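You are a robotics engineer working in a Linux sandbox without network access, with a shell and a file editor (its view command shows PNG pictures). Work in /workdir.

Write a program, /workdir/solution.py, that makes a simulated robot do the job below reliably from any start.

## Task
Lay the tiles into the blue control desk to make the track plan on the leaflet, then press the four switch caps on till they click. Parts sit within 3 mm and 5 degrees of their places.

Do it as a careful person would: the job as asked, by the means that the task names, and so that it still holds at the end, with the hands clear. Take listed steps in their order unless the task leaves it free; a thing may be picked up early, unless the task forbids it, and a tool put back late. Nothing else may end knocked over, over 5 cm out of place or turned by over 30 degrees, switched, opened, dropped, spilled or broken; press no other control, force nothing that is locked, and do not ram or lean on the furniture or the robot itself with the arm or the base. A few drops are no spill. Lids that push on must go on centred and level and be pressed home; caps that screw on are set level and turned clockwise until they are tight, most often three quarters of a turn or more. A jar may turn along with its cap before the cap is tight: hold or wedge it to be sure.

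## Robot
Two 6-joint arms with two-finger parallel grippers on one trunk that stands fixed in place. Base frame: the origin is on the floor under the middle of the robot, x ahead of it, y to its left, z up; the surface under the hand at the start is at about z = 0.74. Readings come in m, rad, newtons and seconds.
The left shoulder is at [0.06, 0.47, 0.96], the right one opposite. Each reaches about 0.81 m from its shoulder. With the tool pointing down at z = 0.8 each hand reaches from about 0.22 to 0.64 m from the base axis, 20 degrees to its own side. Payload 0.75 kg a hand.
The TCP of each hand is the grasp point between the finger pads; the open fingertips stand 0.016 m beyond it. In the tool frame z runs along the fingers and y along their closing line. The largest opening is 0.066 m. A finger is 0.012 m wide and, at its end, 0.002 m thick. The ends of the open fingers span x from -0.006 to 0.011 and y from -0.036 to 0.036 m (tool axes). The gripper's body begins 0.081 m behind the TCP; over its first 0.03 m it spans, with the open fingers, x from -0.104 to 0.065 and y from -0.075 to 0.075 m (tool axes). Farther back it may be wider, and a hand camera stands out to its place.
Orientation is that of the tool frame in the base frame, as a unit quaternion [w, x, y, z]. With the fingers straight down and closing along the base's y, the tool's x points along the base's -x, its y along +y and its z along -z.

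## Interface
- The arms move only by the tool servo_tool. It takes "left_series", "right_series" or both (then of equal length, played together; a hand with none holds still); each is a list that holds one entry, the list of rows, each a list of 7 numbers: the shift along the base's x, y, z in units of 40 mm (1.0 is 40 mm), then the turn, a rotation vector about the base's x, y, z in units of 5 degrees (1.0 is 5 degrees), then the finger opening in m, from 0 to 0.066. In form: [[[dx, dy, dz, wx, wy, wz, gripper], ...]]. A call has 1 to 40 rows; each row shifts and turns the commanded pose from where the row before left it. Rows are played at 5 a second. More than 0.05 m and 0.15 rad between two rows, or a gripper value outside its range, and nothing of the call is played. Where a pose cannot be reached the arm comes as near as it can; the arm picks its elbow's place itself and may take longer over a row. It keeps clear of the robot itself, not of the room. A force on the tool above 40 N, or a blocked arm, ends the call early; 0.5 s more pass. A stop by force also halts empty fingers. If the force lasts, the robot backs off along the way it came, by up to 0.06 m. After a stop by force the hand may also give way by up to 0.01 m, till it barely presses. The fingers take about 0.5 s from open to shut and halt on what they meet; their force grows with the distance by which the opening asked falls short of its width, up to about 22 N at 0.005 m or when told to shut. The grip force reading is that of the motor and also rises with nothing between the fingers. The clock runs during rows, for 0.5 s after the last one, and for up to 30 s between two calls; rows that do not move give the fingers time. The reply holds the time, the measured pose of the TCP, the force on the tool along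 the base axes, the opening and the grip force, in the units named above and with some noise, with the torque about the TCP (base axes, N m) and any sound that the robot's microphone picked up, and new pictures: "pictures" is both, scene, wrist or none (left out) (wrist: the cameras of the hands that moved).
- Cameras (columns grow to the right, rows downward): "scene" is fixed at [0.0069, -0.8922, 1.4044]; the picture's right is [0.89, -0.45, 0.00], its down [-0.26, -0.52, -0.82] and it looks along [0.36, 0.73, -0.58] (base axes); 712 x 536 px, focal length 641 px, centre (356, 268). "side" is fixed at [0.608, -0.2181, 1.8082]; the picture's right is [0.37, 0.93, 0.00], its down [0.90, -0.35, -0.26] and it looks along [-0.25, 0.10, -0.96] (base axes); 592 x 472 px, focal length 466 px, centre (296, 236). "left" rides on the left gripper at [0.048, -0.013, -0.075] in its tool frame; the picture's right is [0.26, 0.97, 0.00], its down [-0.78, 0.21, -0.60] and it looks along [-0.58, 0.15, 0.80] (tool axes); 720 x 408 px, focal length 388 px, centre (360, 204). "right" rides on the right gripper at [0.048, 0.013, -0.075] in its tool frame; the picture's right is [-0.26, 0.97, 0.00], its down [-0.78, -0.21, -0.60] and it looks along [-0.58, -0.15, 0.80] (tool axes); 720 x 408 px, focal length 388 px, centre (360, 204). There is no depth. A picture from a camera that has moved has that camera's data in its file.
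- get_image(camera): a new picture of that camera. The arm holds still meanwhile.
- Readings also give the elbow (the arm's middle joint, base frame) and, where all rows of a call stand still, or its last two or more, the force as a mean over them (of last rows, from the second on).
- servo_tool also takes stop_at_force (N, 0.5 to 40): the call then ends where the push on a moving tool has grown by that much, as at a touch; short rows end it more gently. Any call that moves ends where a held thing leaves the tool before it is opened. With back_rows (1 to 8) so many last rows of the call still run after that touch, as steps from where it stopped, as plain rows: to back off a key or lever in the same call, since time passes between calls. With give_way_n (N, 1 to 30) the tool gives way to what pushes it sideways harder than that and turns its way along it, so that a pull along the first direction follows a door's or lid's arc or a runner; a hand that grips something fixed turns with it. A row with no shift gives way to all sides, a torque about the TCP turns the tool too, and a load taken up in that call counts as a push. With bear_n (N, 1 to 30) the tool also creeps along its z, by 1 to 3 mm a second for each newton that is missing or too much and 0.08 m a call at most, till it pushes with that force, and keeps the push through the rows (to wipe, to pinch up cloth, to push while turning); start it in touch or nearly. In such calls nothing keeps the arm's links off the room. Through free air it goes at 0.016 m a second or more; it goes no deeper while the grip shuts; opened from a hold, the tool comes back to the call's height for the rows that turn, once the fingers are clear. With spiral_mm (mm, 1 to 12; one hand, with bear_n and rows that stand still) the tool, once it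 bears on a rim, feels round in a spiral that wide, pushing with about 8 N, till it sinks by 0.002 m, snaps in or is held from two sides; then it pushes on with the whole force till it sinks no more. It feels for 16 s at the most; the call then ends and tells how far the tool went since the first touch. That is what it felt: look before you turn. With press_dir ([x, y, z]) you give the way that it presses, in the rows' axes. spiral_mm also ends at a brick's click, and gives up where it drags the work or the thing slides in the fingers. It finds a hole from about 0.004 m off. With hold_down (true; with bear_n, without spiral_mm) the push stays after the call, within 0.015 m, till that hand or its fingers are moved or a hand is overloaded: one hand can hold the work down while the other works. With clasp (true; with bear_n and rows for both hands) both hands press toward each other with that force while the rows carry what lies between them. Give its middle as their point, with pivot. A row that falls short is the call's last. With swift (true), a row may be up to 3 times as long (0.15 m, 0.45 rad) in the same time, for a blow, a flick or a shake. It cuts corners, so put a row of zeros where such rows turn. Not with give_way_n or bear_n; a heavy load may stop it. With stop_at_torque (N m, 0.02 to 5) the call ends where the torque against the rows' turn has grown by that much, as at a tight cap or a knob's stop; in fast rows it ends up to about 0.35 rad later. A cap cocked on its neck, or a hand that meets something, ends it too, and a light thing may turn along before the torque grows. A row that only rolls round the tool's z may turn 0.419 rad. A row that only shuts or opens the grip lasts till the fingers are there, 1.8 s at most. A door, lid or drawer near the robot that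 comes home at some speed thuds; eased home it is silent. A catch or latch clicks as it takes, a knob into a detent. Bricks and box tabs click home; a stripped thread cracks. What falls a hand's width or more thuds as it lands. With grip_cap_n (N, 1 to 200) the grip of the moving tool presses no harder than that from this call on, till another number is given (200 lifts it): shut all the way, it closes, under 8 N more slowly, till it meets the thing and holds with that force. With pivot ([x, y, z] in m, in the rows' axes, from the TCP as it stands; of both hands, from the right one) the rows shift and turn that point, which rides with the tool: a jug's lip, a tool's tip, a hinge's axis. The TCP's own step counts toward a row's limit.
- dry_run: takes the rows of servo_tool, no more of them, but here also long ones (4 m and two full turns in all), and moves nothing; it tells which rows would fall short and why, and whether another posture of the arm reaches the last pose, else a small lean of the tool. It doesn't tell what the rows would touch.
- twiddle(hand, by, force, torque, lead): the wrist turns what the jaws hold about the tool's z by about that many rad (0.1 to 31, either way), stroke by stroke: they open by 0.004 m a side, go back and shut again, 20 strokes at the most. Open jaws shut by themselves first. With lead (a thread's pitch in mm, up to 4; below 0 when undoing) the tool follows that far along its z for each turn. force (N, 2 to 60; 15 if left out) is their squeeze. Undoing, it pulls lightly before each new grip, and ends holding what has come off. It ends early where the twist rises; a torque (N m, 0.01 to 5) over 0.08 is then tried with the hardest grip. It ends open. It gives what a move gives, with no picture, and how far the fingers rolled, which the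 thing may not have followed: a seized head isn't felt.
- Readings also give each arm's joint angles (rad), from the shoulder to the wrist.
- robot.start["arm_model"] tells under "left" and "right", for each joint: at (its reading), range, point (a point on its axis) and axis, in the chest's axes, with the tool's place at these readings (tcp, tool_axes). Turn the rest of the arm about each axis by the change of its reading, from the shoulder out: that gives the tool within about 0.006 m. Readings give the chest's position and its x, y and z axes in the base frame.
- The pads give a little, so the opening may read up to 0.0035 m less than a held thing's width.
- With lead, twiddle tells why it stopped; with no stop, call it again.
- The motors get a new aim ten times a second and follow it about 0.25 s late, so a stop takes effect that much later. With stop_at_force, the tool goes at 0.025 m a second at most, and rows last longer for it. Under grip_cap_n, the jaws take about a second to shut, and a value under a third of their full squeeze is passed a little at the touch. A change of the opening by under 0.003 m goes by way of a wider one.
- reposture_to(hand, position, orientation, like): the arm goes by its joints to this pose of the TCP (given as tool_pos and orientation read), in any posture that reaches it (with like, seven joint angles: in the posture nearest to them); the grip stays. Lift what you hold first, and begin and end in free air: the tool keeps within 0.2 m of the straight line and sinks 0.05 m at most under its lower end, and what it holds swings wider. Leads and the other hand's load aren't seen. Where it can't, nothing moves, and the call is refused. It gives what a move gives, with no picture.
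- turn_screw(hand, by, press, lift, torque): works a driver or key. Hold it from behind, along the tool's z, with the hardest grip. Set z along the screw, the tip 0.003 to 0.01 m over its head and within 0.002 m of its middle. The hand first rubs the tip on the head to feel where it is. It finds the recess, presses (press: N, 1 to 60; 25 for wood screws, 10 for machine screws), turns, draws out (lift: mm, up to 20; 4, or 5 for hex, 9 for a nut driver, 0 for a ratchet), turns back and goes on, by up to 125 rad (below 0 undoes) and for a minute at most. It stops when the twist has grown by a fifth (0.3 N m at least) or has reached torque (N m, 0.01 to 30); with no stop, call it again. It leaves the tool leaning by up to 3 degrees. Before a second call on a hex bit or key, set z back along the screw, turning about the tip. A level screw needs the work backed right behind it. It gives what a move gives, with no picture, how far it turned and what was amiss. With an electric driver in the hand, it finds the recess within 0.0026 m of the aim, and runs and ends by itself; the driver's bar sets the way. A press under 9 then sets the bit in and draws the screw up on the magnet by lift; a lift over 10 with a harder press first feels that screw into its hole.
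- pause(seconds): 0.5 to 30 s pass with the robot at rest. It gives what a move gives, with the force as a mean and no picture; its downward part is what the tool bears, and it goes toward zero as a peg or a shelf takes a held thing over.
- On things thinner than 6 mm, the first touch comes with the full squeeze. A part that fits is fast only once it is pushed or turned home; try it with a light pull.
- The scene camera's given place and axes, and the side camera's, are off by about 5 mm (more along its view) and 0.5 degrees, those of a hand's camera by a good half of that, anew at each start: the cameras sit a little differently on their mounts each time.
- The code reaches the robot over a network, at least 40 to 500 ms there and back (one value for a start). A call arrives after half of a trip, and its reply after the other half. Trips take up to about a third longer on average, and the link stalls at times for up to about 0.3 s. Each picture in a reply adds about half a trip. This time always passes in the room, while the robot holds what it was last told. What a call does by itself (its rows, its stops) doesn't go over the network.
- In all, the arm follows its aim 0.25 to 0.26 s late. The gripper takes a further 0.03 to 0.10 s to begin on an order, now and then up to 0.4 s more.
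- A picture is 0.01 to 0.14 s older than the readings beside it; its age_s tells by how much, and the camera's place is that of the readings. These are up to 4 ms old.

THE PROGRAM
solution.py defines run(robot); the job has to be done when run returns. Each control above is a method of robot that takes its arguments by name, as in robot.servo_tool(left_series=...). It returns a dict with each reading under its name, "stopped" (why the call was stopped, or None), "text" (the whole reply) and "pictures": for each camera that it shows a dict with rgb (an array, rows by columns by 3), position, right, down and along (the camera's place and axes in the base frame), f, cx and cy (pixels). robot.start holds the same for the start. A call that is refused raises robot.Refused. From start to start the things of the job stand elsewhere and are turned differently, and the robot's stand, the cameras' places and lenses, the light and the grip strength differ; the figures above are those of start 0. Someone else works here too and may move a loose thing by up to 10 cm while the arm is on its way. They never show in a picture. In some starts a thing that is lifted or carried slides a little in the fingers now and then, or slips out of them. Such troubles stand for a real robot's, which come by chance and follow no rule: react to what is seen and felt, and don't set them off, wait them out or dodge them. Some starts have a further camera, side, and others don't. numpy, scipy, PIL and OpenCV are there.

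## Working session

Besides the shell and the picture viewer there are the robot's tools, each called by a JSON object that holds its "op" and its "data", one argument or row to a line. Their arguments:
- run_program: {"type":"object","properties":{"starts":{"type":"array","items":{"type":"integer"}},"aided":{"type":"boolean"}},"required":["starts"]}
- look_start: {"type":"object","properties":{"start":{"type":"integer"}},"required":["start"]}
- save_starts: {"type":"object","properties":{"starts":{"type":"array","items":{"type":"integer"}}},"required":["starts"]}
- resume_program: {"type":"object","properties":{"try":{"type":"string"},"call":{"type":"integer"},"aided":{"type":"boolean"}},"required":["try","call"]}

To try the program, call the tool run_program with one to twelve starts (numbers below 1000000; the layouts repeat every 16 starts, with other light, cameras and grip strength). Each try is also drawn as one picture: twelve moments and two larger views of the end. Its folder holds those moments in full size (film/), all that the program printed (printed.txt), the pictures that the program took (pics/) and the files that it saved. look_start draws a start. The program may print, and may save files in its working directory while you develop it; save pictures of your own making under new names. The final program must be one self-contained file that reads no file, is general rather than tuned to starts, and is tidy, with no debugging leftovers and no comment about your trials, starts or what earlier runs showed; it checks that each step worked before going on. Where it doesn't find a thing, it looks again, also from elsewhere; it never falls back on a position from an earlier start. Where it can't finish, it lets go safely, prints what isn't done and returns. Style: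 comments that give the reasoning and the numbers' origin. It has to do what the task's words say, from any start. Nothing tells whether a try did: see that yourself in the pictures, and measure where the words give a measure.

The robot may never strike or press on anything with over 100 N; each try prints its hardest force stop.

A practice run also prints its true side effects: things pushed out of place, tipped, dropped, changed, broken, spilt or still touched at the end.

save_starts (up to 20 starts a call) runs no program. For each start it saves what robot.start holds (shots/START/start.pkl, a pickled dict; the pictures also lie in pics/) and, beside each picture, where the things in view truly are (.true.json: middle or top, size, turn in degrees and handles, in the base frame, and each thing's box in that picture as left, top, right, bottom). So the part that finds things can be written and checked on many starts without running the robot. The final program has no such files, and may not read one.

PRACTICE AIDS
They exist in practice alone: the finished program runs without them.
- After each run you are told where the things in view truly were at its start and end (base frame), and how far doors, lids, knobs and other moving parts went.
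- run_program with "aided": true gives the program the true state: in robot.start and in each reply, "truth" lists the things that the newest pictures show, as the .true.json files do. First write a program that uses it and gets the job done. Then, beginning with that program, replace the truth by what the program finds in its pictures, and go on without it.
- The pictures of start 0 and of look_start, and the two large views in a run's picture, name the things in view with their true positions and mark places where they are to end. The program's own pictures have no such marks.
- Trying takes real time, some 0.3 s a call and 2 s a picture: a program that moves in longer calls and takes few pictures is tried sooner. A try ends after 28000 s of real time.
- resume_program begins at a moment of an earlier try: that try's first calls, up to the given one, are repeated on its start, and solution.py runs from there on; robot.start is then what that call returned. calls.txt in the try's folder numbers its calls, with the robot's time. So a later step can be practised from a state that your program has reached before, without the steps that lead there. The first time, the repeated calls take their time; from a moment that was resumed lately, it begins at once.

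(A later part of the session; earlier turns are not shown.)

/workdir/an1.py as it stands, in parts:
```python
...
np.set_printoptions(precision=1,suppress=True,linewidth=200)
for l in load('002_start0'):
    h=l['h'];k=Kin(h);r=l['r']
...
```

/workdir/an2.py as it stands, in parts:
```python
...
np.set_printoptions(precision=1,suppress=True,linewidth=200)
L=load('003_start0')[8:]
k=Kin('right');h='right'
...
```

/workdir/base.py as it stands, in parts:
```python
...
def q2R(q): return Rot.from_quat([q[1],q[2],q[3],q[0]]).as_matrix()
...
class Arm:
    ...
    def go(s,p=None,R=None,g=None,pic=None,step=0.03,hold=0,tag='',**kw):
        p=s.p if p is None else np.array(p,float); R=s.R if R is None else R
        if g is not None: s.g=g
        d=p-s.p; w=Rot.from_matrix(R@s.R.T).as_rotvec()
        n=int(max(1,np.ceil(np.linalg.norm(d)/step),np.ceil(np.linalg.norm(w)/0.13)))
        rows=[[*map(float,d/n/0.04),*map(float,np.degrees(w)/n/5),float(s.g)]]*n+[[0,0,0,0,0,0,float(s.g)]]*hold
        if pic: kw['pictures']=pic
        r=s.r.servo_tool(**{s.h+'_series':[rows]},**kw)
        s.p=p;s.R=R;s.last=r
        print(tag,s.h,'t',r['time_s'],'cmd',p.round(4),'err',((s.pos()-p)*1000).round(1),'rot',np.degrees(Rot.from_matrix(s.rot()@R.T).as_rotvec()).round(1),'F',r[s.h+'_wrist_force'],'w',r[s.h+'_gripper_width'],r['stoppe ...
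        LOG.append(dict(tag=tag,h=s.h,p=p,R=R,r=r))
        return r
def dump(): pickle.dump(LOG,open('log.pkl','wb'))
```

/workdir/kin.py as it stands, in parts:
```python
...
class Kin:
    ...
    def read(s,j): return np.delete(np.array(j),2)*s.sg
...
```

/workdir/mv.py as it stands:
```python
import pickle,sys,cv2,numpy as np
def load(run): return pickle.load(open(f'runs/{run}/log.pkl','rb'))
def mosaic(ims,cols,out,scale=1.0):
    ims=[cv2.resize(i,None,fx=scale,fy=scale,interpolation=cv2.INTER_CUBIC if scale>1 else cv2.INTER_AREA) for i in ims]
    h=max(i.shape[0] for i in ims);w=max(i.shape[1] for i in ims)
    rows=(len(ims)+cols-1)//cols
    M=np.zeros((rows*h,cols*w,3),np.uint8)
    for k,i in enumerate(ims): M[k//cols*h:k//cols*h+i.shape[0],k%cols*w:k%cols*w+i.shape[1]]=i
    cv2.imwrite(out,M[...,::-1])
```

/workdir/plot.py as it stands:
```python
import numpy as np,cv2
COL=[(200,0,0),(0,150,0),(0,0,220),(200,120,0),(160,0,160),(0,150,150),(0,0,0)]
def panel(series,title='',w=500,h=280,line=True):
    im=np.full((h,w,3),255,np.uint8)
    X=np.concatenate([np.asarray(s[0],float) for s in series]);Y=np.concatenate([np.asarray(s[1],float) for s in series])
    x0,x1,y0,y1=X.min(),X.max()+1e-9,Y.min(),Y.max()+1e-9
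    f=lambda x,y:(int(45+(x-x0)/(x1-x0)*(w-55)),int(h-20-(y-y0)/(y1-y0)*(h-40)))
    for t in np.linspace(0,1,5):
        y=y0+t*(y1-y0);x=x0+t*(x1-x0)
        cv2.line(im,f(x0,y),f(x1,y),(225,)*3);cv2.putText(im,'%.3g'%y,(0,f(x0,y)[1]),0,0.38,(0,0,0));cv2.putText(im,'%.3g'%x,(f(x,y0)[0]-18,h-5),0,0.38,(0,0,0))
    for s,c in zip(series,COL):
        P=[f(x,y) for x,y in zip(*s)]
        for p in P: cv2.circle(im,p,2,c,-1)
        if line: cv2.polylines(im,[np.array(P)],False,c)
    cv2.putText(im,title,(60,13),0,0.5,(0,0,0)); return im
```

View /workdir/v/a.png

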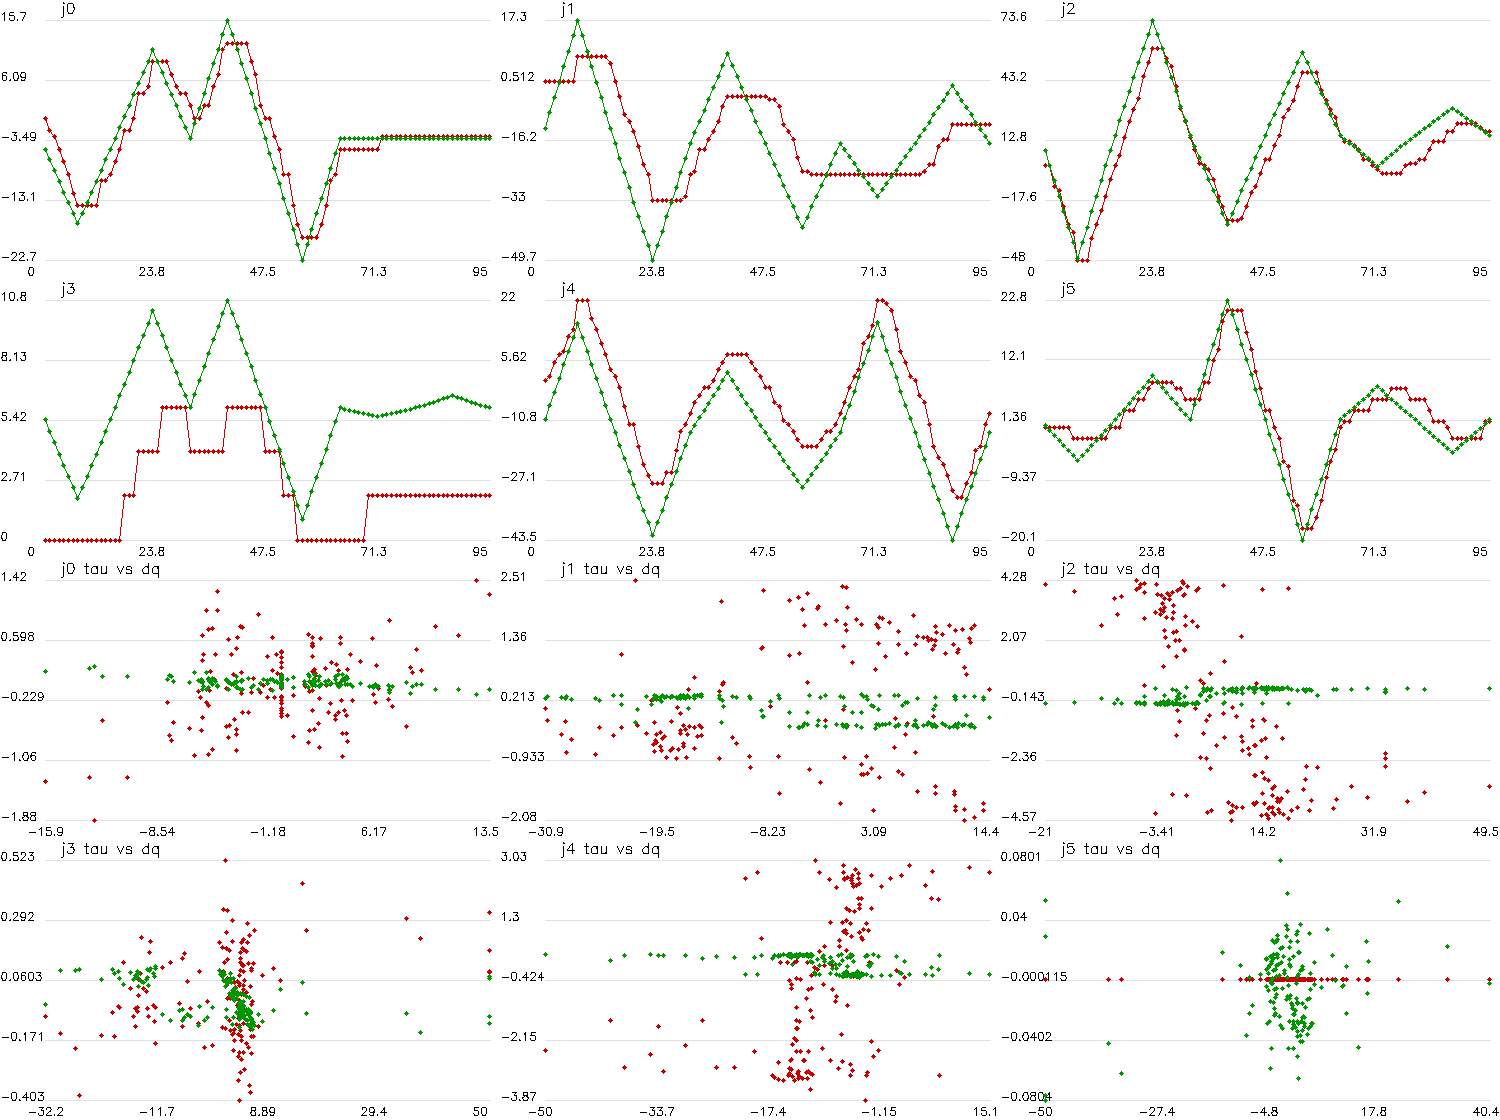

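```bash
cd /workdir
cat > an3.py <<'E'
from mv import *
L={l['tag']:l for l in load('002_start0')}
im=L['desktop']['r']['pictures']['right']['rgb']
src=(np.float32([[1159,586],[1405,594],[1479,836],[1156,828]])-[864,490])/1.2
dst=np.float32([[-87,-64],[41,-64],[87,64],[-87,64]])*5+[600,500]
H=cv2.getPerspectiveTransform(np.float32(src),np.float32(dst))
w=cv2.warpPerspective(im,H,(1200,1000),flags=cv2.INTER_CUBIC)
f=w[...,2].astype(float)-w[...,0]
def edges(p,c):
    g=np.convolve(np.gradient(p),np.ones(3)/3,'same');a=abs(g)
    return [round((i-c)/5,1) for i in range(6,len(g)-6) if a[i]>2.5 and a[i]==a[i-6:i+7].max()]
for y in (120,200,420,670): print('row',(y-500)/5,edges(f[y-6:y+6].mean(0),600))
for x in (190,420,660,900): print('col',(x-600)/5,edges(f[:,x-6:x+6].mean(1),500))
L3={l['tag']:l for l in load('003_start0')}
P=lambda t:L3[t]['r']['pictures']['right']['rgb']
mosaic([P('side3')[10:150,305:465][::-1,::-1],P('side5')[0:140,320:480][::-1,::-1],P('side6')[0:140,320:480][::-1,::-1],L['desk3']['r']['pictures']['right']['rgb'][30:170,370:530][::-1,::-1]],2,'v/a.png',4.5)
E
python3 an3.py
```

```text
row -76.0 [-106.0, -102.4, -97.0, -60.4, 60.0, 96.8, 102.2, 105.6]
row -60.0 [-105.8, -50.8, -40.8, -5.4, 4.8, 40.8, 50.6]
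row -16.0 [-105.6, -51.0, -40.6, -5.2, 4.4, 4.6, 40.6, 50.4, 86.2, 91.2]
row 34.0 [-50.6, -40.6, -5.4, 4.4, 40.4, 50.0, 85.8, 104.2]
col -82.0 [-83.4, -64.2, -28.0, -17.4, 28.0, 82.0]
col -36.0 [-83.4, -81.4, -72.0, -27.8, -17.8, 18.0, 27.8, 82.2]
col 12.0 [-83.2, -81.2, -71.8, -64.0, -27.6, -17.6, 18.2, 28.0, 82.2]
col 60.0 [-83.0, -81.2, -71.8, -63.6, -27.4, -17.2, 17.2, 18.6, 28.0, 82.4]
```

View /workdir/v/a.png

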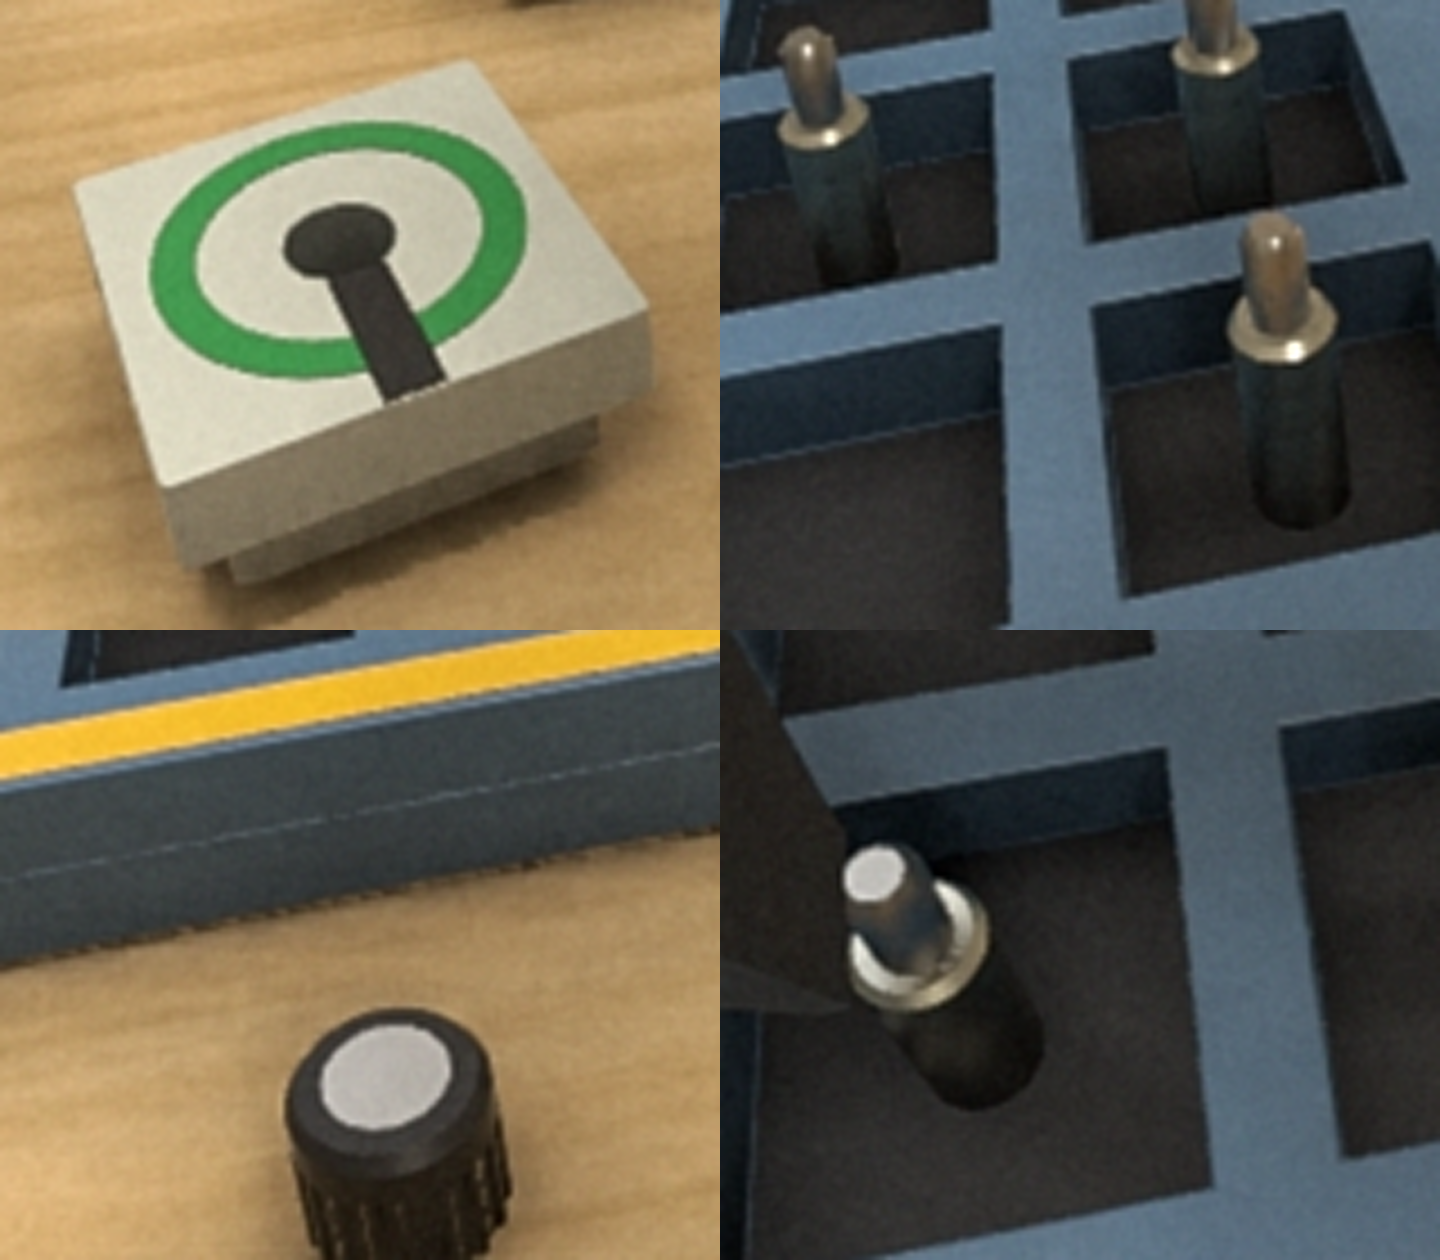

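```bash
cd /workdir && cat > ef.py <<'E'
import numpy as np,cv2
from scipy.spatial.transform import Rotation as Rot
def T(R=np.eye(3),p=(0,0,0)):
    M=np.eye(4);M[:3,:3]=R;M[:3,3]=p;return M
def inv(M): return T(M[:3,:3].T,-M[:3,:3].T@M[:3,3])
def ap(M,X): return np.asarray(X)@M[:3,:3].T+M[:3,3]
def ex(v): return T(Rot.from_rotvec(v[3:]).as_matrix(),v[:3])
def lg(M): return np.r_[M[:3,3],Rot.from_matrix(M[:3,:3]).as_rotvec()]
def camT(p): return T(Rot.from_matrix(np.array([p['right'],p['down'],p['along']]).T).as_matrix(),p['position'])
def proj(p,X): return X[...,:2]/X[...,2:]*p['f']+[p['cx']-.5,p['cy']-.5]
def seg(a,b,w,step=0.002,trim=0.0015):
    a=np.array(a,float);b=np.array(b,float);L=np.linalg.norm(b-a);t=(b-a)/L
    s=np.linspace(trim,L-trim,max(1,int((L-2*trim)/step)+1))
    return np.hstack([a+s[:,None]*t,np.tile(np.r_[t,w],(len(s),1))])
def rect(x0,x1,y0,y1,z,w,**k):
    c=[(x0,y0,z),(x1,y0,z),(x1,y1,z),(x0,y1,z)]
    return np.vstack([seg(c[i],c[(i+1)%4],w,**k) for i in range(4)])
def measure(p,img,E,M,rad,mask=None):
    X=ap(M,E[:,:3]);X[:,2]=np.maximum(X[:,2],1e-3);u=proj(p,X);t=proj(p,X+E[:,3:6]@M[:3,:3].T*1e-5)-u
    t/=np.linalg.norm(t,axis=1)[:,None]+1e-12;n=np.c_[t[:,1],-t[:,0]]
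    H,W=img.shape[:2];ok=(u[:,0]>3)&(u[:,0]<W-4)&(u[:,1]>3)&(u[:,1]<H-4)
    if mask is not None: ok[ok]&=~mask[u[ok,1].astype(int),u[ok,0].astype(int)]
    s=np.arange(-rad-3,rad+3.01,1.0)
    P=(u.clip(-9,2000)[:,None]+s[None,:,None]*n[:,None]).astype(np.float32)
    v=np.einsum('nsc,nc->ns',cv2.remap(img,P[...,0],P[...,1],cv2.INTER_LINEAR,borderMode=cv2.BORDER_REPLICATE),E[:,6:9])
    g=(v[:,2:]-v[:,:-2]);s=s[1:-1]
    sc=g[:,2:-2]*(1-0.5*(s[2:-2]/(rad+.5))**2)*(g[:,2:-2]>=g[:,1:-3])*(g[:,2:-2]>=g[:,3:-1])
    k=sc.argmax(1)+2;i=np.arange(len(k));ok&=sc.max(1)>6
    gg=np.maximum(g[i[:,None],k[:,None]+np.arange(-2,3)]-0.3*g[i,k][:,None],0)+1e-9
    d=s[k]+gg@np.arange(-2,3)/gg.sum(1)
    return u,n,d,ok,X
def fit(p,E,M,rads=(20,12,6,3,2),mask=None,img=None):
    if img is None: img=cv2.GaussianBlur(p['rgb'].astype(np.float32),(0,0),0.7)
    for rad in rads:
        u,n,d,ok,X=measure(p,img,E,M,rad,mask)
        tg=(u+n*d[:,None])[ok];n=n[ok];Xo=E[ok,:3]
        for it in range(6):
            X=ap(M,Xo);r=((tg-proj(p,X))*n).sum(1)
            a=np.c_[n,-(n*X[:,:2]).sum(1)/X[:,2]]*p['f']/X[:,2:]@M[:3,:3]
            J=np.c_[a,np.cross(Xo,a)];c=max(0.5,rad*0.6**it);w=1/(1+(r/c)**2)**2
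            A=J.T@(J*w[:,None]);M=M@ex(np.linalg.solve(A+np.diag([1e4]*3+[1e2]*3),J.T@(w*r)))
    return M,r,tg,A,ok
def desk_edges(P=0.046,a=0.018):
    bl=np.array([-.5,0,1.])
    E=[rect(-.106,.106,-.083,.083,0,[-.7,0,.8],trim=0.005),rect(-.06,.06,-.082,-.072,0,[.7,.3,-.6])]
    for i in range(4):
        for j in range(3):
            x=(i-1.5)*P;y=(j-1)*P;E.append(rect(x-a,x+a,y-a,y+a,0,-bl))
    return np.vstack(E)
def draw(p,pts,col=(0,255,0),im=None):
    im=p['rgb'].copy() if im is None else im
    for u in pts:
        if 0<=u[0]<im.shape[1]-1 and 0<=u[1]<im.shape[0]-1: im[int(round(u[1])),int(round(u[0]))]=col
    return im
E
cat > an4.py <<'E'
from mv import *; from ef import *; from kin import *
np.set_printoptions(precision=1,suppress=True,linewidth=200)
L={l['tag']:l for l in load('002_start0')}
p=L['desktop']['r']['pictures']['right']
src=(np.float32([[1159,586],[1405,594],[1479,836],[1156,828]])-[864,490])/1.2
dst=np.float32([[87,-64,0],[-41,-64,0],[-87,64,0],[87,64,0]])/1000
K=np.array([[p['f'],0,359.5],[0,p['f'],203.5],[0,0,1]])
_,rv,tv=cv2.solvePnP(dst,src,K,None)
M=ex(np.r_[tv.ravel(),rv.ravel()]);E=desk_edges()
L3=[l for l in load('003_start0') if 'right' in l['r']['pictures']]
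mx=np.percentile([l['r']['pictures']['right']['rgb'].max(2) for l in L3[:36]],75,axis=0)
mask=cv2.dilate((mx<95).astype(np.uint8),np.ones((7,7)))>0
M,r,tg,A,ok=fit(p,E,M,mask=mask);D=camT(p)@M;print(lg(D)*[1000,1000,1000,57.3,57.3,57.3],np.median(abs(r)),len(r))
out=[];ims=[];rng=np.random.default_rng(0)
for l in L3[3:]:
    p=l['r']['pictures']['right'];best=None
    for tr in range(25):
        M,r,tg,A,ok=fit(p,E,inv(camT(p))@D@ex(rng.normal(size=6)*[.005,.005,.003,.02,.02,.02]*(tr>0)),mask=mask)
        sc=(abs(r)<0.7).sum()
        if best is None or sc>best[0]: best=(sc,M,r,tg,A)
        if sc>0.85*len(r) and sc>150: break
    sc,M,r,tg,A=best
    d=lg(inv(D)@camT(p)@M)*[1000,1000,1000,57.3,57.3,57.3]
    if not l['tag'].startswith('s2'): print(l['tag'],tr,sc,len(r),'%.2f'%np.median(abs(r)),d)
    out.append((l['tag'],M,sc/len(r),A))
    ims.append(draw(p,tg[abs(r)>=.7],(255,0,0),draw(p,tg[abs(r)<.7])))
pickle.dump((D,out,mask),open('v/fit3.pkl','wb'))
mosaic([ims[i] for i in (1,3,20,40)],2,'v/a.png',1.0)
E
python3 an4.py
```

```text
[ 432.4 -156.8  770.    -1.7    0.3  -92.5] 0.3882371676719236 1146
side4 24 704 831 0.21 [ 5.3  6.7 -3.2  0.7  2.3 -0.7]
side5 0 619 701 0.20 [ 3.   5.7 -2.9  0.4  2.2 -0.8]
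side6 0 952 1052 0.19 [ 8.7  3.5 -5.4  0.5  2.1 -0.8]
c0 24 646 909 0.48 [ 1.5  0.6 -0.6  0.2 -0.2 -0.2]
c1 24 722 981 0.54 [ 0.6  2.2 -1.3 -0.2 -0.  -0.2]
c2 24 911 1078 0.41 [ 1.1  0.1 -1.5  0.2  0.1 -0.4]
c3 24 750 944 0.35 [-0.1  2.6 -2.3  0.2  1.  -0.5]
c4 0 1053 1157 0.37 [ 0.8 -1.8 -1.5  0.2  0.4 -0.4]
c5 0 958 1015 0.34 [ 1.2  1.7 -2.   0.2  0.3 -0.3]
c6 24 894 1094 0.37 [-0.3 -0.3 -1.8  0.2  0.9 -0.4]
c7 24 774 1020 0.35 [ 0.2  0.4 -2.2 -0.   0.6 -0.7]
c8 0 916 1010 0.41 [ 1.3  2.1 -1.4  0.1  0.2 -0. ]
c9 0 1037 1072 0.34 [ 1.   1.5 -1.9  0.6  0.3 -0.4]
c10 24 806 981 0.43 [ 4.9 -0.5 -1.8  1.2  0.4 -0.6]
c11 24 722 1082 0.42 [ 0.6  1.6 -2.6 -0.7  2.  -0.2]
c12 0 874 959 0.39 [-0.9  1.  -2.2 -0.2  1.  -0.5]
c13 0 919 1038 0.36 [-0.5  0.5 -1.9 -0.1  1.  -0.3]
c14 24 637 864 0.44 [-0.8  3.7 -1.1 -0.7  1.3 -0.4]
c15 24 754 1043 0.40 [ 1.2  1.3 -3.2 -0.3  2.  -0.4]
c16 0 1070 1188 0.34 [ 3.3  0.5 -2.6  0.8  0.7 -0.7]
c17 24 522 759 0.43 [ 2.   3.8 -2.3 -0.9  2.7 -0.4]
c18 24 905 1102 0.34 [ 4.7  1.8 -2.9  1.   0.8 -0.8]
c19 0 977 1117 0.36 [-0.1  0.5 -2.1  0.2  0.6 -0.5]
c20 0 992 1121 0.35 [ 3.1 -0.8 -2.   1.1  0.5 -0.6]
c21 0 865 1016 0.47 [ 1.1  0.3 -1.7 -0.1  0.3 -0.2]
c22 0 869 989 0.38 [-0.2  1.5 -2.6 -0.2  1.  -0.6]
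c23 24 576 870 0.39 [ 1.   2.9 -2.7 -0.2  1.7 -0.4]
c24 0 1016 1152 0.43 [ 2.1  1.5 -2.   1.4  0.4 -0.4]
c25 24 844 1002 0.34 [ 0.   2.  -2.2  0.2  0.9 -0.5]
c26 24 880 1082 0.38 [-0.3  0.8 -0.7 -0.4  0.7 -0.1]
c27 0 845 982 0.45 [ 4.4  0.5 -2.6  1.2  0.9 -0.7]
c28 10 418 614 0.33 [ 1.6  4.6 -2.3  0.   2.  -0.4]
c29 24 731 909 0.44 [ 5.1  1.  -2.6  0.7  0.7 -0.8]
s0_1_1 24 658 936 0.43 [-0.6  1.4 -1.7  0.2  0.9 -0.4]
s0_1_3 24 637 910 0.47 [-0.7  1.7 -1.7  0.1  0.8 -0.5]
s0_1_5 24 637 888 0.47 [-1.3  1.6 -1.5 -0.1  0.5 -0.6]
s0_1_7 24 612 863 0.44 [-1.5  1.9 -1.6 -0.1  0.5 -0.6]
s0_-1_1 24 622 860 0.45 [-1.7  1.8 -1.6 -0.1  0.5 -0.6]
s0_-1_3 24 614 877 0.48 [-1.1  1.8 -1.7 -0.1  0.7 -0.6]
s0_-1_5 24 626 891 0.53 [-0.9  1.7 -2.2 -0.   0.7 -0.6]
s0_-1_7 24 645 921 0.43 [-0.9  1.5 -1.9  0.2  0.9 -0.4]
s0_-1_9 24 662 944 0.42 [-0.8  1.7 -1.9  0.2  0.9 -0.4]
s0_-1_11 24 699 966 0.43 [-0.5  1.8 -1.9  0.2  0.9 -0.4]
s0_-1_13 24 716 980 0.43 [-0.3  1.7 -1.9  0.1  0.8 -0.5]
s0_-1_15 24 758 1002 0.42 [-0.1  2.  -2.1  0.1  0.8 -0.5]
s0_1_1 24 761 1001 0.41 [-0.1  1.9 -2.1  0.1  0.8 -0.5]
s0_1_3 24 750 1004 0.42 [-0.3  1.8 -1.8  0.1  0.9 -0.5]
s0_1_5 24 745 986 0.41 [-0.5  1.3 -2.   0.1  0.9 -0.4]
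s0_1_7 24 722 965 0.41 [-0.8  1.3 -1.6  0.1  0.9 -0.4]
s1_1_1 24 728 954 0.44 [-0.7  1.2 -1.6  0.2  0.9 -0.4]
s1_1_3 24 701 953 0.43 [-0.9  1.  -1.6  0.1  0.9 -0.4]
s1_1_5 24 694 960 0.45 [-0.9  1.1 -1.6  0.2  0.9 -0.4]
s1_1_7 24 699 965 0.42 [-0.8  0.8 -1.7  0.1  0.9 -0.4]
s1_-1_1 24 699 965 0.43 [-0.9  0.7 -1.7  0.1  0.9 -0.4]
s1_-1_3 24 708 976 0.43 [-0.7  1.  -1.8  0.1  0.9 -0.4]
s1_-1_5 24 701 962 0.43 [-0.7  1.  -1.7  0.2  0.9 -0.4]
s1_-1_7 24 667 939 0.43 [-0.4  1.8 -1.8  0.2  0.9 -0.4]
s1_-1_9 24 665 938 0.43 [-0.8  1.6 -1.8  0.2  0.9 -0.4]
s1_-1_11 24 662 932 0.41 [-0.6  1.9 -1.8  0.2  0.9 -0.4]
s1_-1_13 24 656 911 0.39 [-0.5  2.2 -2.1  0.2  0.9 -0.4]
s1_-1_15 24 646 901 0.42 [-0.8  2.  -1.8  0.3  0.9 -0.4]
s1_1_1 24 645 901 0.41 [-0.8  2.  -1.7  0.3  0.9 -0.4]
s1_1_3 24 643 901 0.42 [-0.8  1.8 -1.7  0.2  0.9 -0.4]
s1_1_5 24 678 919 0.41 [-0.8  1.9 -1.6  0.2  0.9 -0.5]
s1_1_7 24 682 938 0.42 [-0.8  1.4 -1.8  0.1  0.9 -0.4]
```

View /workdir/v/a.png

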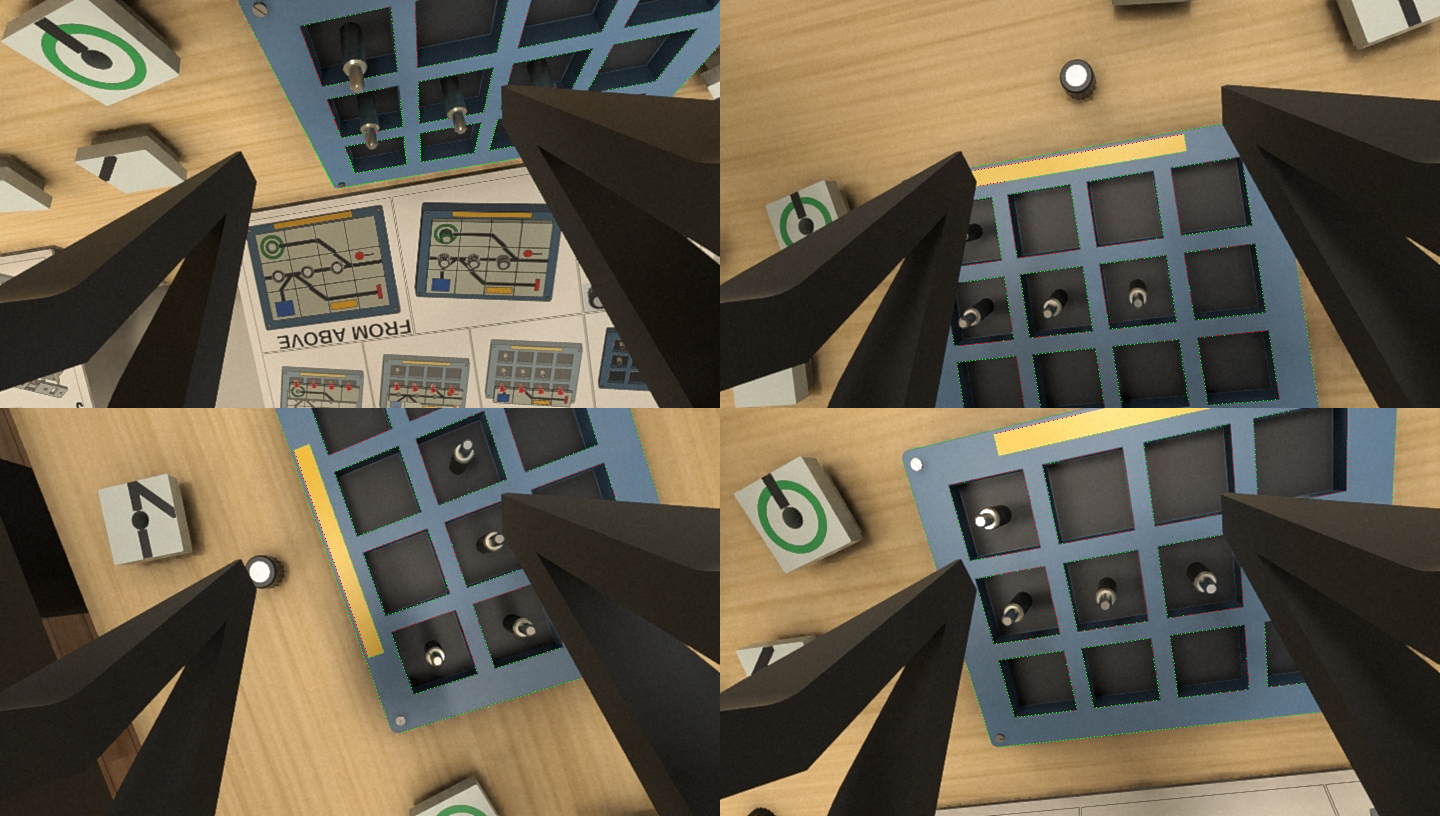

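```bash
cd /workdir && cat > an5.py <<'E'
from mv import *; from ef import *; from kin import *
from scipy.optimize import least_squares
np.set_printoptions(precision=2,suppress=True,linewidth=200)
D,out,mask=pickle.load(open('v/fit3.pkl','rb'))
L3=[l for l in load('003_start0') if 'right' in l['r']['pictures']][3:]
def edges(x):
    a,hx,hy,yx,y0,y1,yz=x/1000;P=.046
    bl=np.array([-.2,0.3,1.])
    def rc(x0,x1,y0,y1,z,w,n,m):
        c=np.array([(x0,y0,z),(x1,y0,z),(x1,y1,z),(x0,y1,z)]);o=[]
        for i in range(4):
            A,B=c[i],c[(i+1)%4];s=np.linspace(.08,.92,(n,m)[i%2])[:,None];t=(B-A)/np.linalg.norm(B-A)
            o.append(np.hstack([A+s*(B-A),np.tile(np.r_[t,w],(len(s),1))]))
        return np.vstack(o)
    E=[rc(-hx,hx,-hy,hy,0,[-.7,0,.8],60,50),rc(-yx,yx,-y0,-y1,yz,[.7,.3,-.3],40,4)]
    for i in range(4):
        for j in range(3):
            xx=(i-1.5)*P;y=(j-1)*P;E.append(rc(xx-a,xx+a,y-a,y+a,0,-bl,14,14))
    return np.vstack(E)
x=np.array([18,106,83,60,82,72,0.3]);Ms=[o[1] for o in out]
for it in range(4):
    E=edges(x);data=[]
    for k,l in enumerate(L3):
        if it<3 and k>33: break
        p=l['r']['pictures']['right'];img=cv2.GaussianBlur(p['rgb'].astype(np.float32),(0,0),0.7)
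        Ms[k],r,tg,A,ok=fit(p,E,Ms[k],(3,2),mask,img)
        u,n,d,ok,X=measure(p,img,E,Ms[k],2,mask);data.append((p,Ms[k],(u+n*d[:,None])[ok],n[ok],ok))
    def res(x):
        E=edges(x[:7]);o=[]
        for p,M,tg,n,ok in data[:34]:
            Xo=E[ok,:3];X=ap(M,Xo);rr=(X[:,0]**2+X[:,1]**2)/X[:,2]**2
            Xd=X.copy();Xd[:,:2]*=(1+x[7]*rr/100+x[9]/100)[:,None]
            r=((tg-proj(p,Xd)-x[10:12])*n).sum(1)-x[8]*(np.nonzero(ok)[0]>=308)
            a=np.c_[n,-(n*X[:,:2]).sum(1)/X[:,2]]*p['f']/X[:,2:]@M[:3,:3];J=np.c_[a,np.cross(Xo,a)]
            o.append(r-J@np.linalg.lstsq(J,r,rcond=None)[0])
        return np.concatenate(o)
    s=least_squares(res,np.r_[x,0,0,0,0,0],loss='soft_l1',f_scale=0.3);x=s.x[:7];print(s.x,np.median(abs(s.fun)))
pickle.dump((D,Ms),open('v/fit3b.pkl','wb'))
E
python3 an5.py
cat > an6.py <<'E'
from mv import *; from ef import *; from kin import *; from base import q2R; from plot import *
from scipy.optimize import least_squares
np.set_printoptions(precision=2,suppress=True,linewidth=200)
D,Ms=pickle.load(open('v/fit3b.pkl','rb'))
L3=[l for l in load('003_start0') if 'right' in l['r']['pictures']][3:]
k=Kin('right');h='right'
Q=np.array([k.read(l['r'][h+'_joint angles']) for l in L3])
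C=[inv(T(*k.fk(q)[::-1]))@camT(l['r']['pictures'][h]) for q,l in zip(Q,L3)]
print('mount',np.mean([lg(c) for c in C],0)*1000,np.std([lg(c) for c in C],0)*1000)
C=ex(np.mean([lg(c) for c in C],0))
def qq(l):
    M=camT(l['r']['pictures'][h])@inv(C);return k.ik(M[:3,3],M[:3,:3])
Q2=np.array([qq(l) for l in L3]);print('q from cam - q read',(Q2-Q).std(0)*1000)
print((Q2[35:42]/(2*np.pi/4096)))
Q=Q2
def grav(q):
    p,R,J,pt,ax=k.fk(q,True)
    ms=[(0.8,(pt[1]+pt[2])/2+0,1),(0.75,(pt[2]+pt[3])/2,2),(1.0,pt[3]+R[:,2]*0.07,5)]
    return np.array([sum(m*np.cross(c-pt[j],[0,0,-9.81])@ax[j] for m,c,n in ms if n>=j) for j in range(6)]),np.array([np.cross(-R[:,0]*0.1,[0,0,-1])@ax[j] for j in range(6)])
G=np.array([grav(q) for q in Q])
def res(x,mode):
    o=[]
    for q,g,M in zip(Q,G,Ms):
        M=M.copy();M[:3,3]*=1+x[12]
        dq=x[13:19]+(x[19:25]*g[0] if mode>0 else 0)+(x[25:31]*g[1] if mode>1 else 0)+(x[31:37]*(q-Q.mean(0)) if mode>2 else 0)
        o.append(lg(inv(D@ex(x[:6]))@T(*k.fk(q+dq)[::-1])@C@ex(x[6:12])@M)*[1000,1000,1000,200,200,200])
    return np.r_[np.ravel(o),x[6:]*3,(D@ex(x[:6]))[:2,2]*1e4]
for mode in range(4):
    s=least_squares(res,np.zeros(37),args=(mode,));r=s.fun[:6*len(Q)].reshape(-1,6)
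    print(mode,r[:33].std(0),r[33:].std(0));print(' D',lg(D@ex(s.x[:6]))*1000,'C',s.x[6:12]*1000,'scale',s.x[12]);print(s.x[13:].reshape(-1,6)[:mode+1]*1000)
E
python3 an6.py
```

```text
[ 18.57 105.94  83.1   60.14  81.05  71.82   0.31  -0.34   0.44  -0.33  -0.27  -0.08] 0.09236005160024602
[ 18.56 105.93  83.09  60.12  81.04  71.81   0.36  -0.38   0.42  -0.56  -0.24  -0.32] 0.09771622726298845
[ 18.56 105.93  83.09  60.12  81.04  71.81   0.36  -0.38   0.42  -0.55  -0.24  -0.31] 0.09786824648650637
[ 18.56 105.93  83.09  60.12  81.04  71.81   0.36  -0.38   0.42  -0.55  -0.23  -0.31] 0.0978240289011208
mount [  48.32   12.11  -74.78 -448.78 -584.05 1760.71] [0.47 0.43 0.3  1.09 0.86 0.82]
q from cam - q read [0.97 1.32 2.21 0.75 1.03 1.06]
[[404.65 424.73 814.7  122.83 987.99 380.76]
 [401.81 430.3  802.06 122.83 994.54 379.35]
 [401.65 430.67 801.78 122.81 994.19 379.37]
 [401.71 430.1  814.15 122.8  988.14 379.6 ]
 [404.21 429.93 822.95 122.88 983.51 379.91]
 [406.74 425.03 833.84 123.16 980.03 381.3 ]
 [409.5  420.46 842.29 123.83 975.55 382.71]]
0 [0.17 0.11 0.14 0.3  0.26 0.12] [0.12 0.13 0.13 0.08 0.08 0.08]
 D [  438.67  -158.6    766.47     0.       0.   -1575.05] C [ -3.65  -0.47   2.15  -5.61   9.32 -20.87] scale -0.0007605034282169966
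[[ -0.    -0.84  -0.21 -14.8  -10.58 -22.48]]
1 [0.17 0.12 0.16 0.27 0.25 0.12] [0.12 0.13 0.13 0.08 0.08 0.08]
 D [  438.21  -158.95   766.69     0.       0.   -1574.64] C [ -3.65  -0.6    2.39  -5.16   9.3  -21.13] scale -0.001362261973636228
[[ -0.    -5.43   1.8  -14.76 -10.94 -22.68]
 [  0.     0.28   0.18   3.68   1.48   0.  ]]
2 [0.16 0.13 0.16 0.26 0.25 0.12] [0.12 0.13 0.13 0.08 0.08 0.08]
 D [  438.25  -158.94   766.74     0.       0.   -1575.04] C [ -3.61  -0.58   2.51  -5.43   9.38 -20.81] scale -0.0015223342093821834
[[  0.    -5.4    3.86 -14.75 -10.76 -22.47]
 [  0.     0.28  -0.49   2.29   4.78  -0.  ]
 [  0.    -0.83   0.67  -0.87  15.05 -25.21]]
3 [0.14 0.13 0.16 0.25 0.24 0.14] [0.12 0.13 0.13 0.08 0.08 0.07]
 D [  438.08  -158.85   765.82    -0.       0.   -1573.73] C [ -3.68  -1.59   2.91  -5.9    9.42 -21.17] scale 0.0076162396545472015
[[  0.   -24.1   12.35 -15.63  -4.8  -22.79]
 [ -0.     2.32  -3.37  -8.82  12.77   0.  ]
 [  0.     4.56  -9.24  -4.99  16.65  11.34]
 [ 10.63  -0.88   6.63  -5.89   4.61   0.44]]
```

```bash
cd /workdir && cat > an7.py <<'E'
exec(open('an6.py').read().split('def grav')[0])
Q3=np.array([k.ik(np.array(l['r'][h+'_tool_pos']),q2R(l['r'][h+'_orientation'])) for l in L3])
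x=np.arange(len(Q))
ims=[panel([(x,(Q2-Q)[:,j]*1000),(x,(Q3-Q)[:,j]*1000)],f'j{j} cam-read, tool-read') for j in range(6)]
dp=np.array([(camT(l['r']['pictures'][h])@inv(C))[:3,3]-l['r'][h+'_tool_pos'] for l in L3])*1000
ims+=[panel([(x,dp[:,j])],'dp') for j in range(3)]
mosaic(ims,3,'v/a.png')
print([l['r']['pictures'][h]['age_s'] for l in L3[:10]])
print(Q[35:40]/(2*np.pi/4096));print(Q3[35:40]/(2*np.pi/4096))
E
python3 an7.py | tail -12
```

```text
 [409.5  420.46 842.29 123.83 975.55 382.71]]
[0.038, 0.055, 0.047, 0.024, 0.037, 0.028, 0.053, 0.031, 0.044, 0.049]
[[404.65 424.73 814.7  122.83 987.99 380.76]
 [401.81 430.3  802.06 122.83 994.54 379.35]
 [401.65 430.67 801.78 122.81 994.19 379.37]
 [401.71 430.1  814.15 122.8  988.14 379.6 ]
 [404.21 429.93 822.95 122.88 983.51 379.91]]
[[405.15 425.25 814.01 122.92 986.88 382.54]
 [402.11 429.7  802.98 123.11 993.18 380.67]
 [401.87 430.1  802.7  123.04 993.09 380.42]
 [402.04 430.7  812.67 122.98 988.98 380.53]
 [404.41 429.95 822.33 123.13 983.56 381.52]]
```

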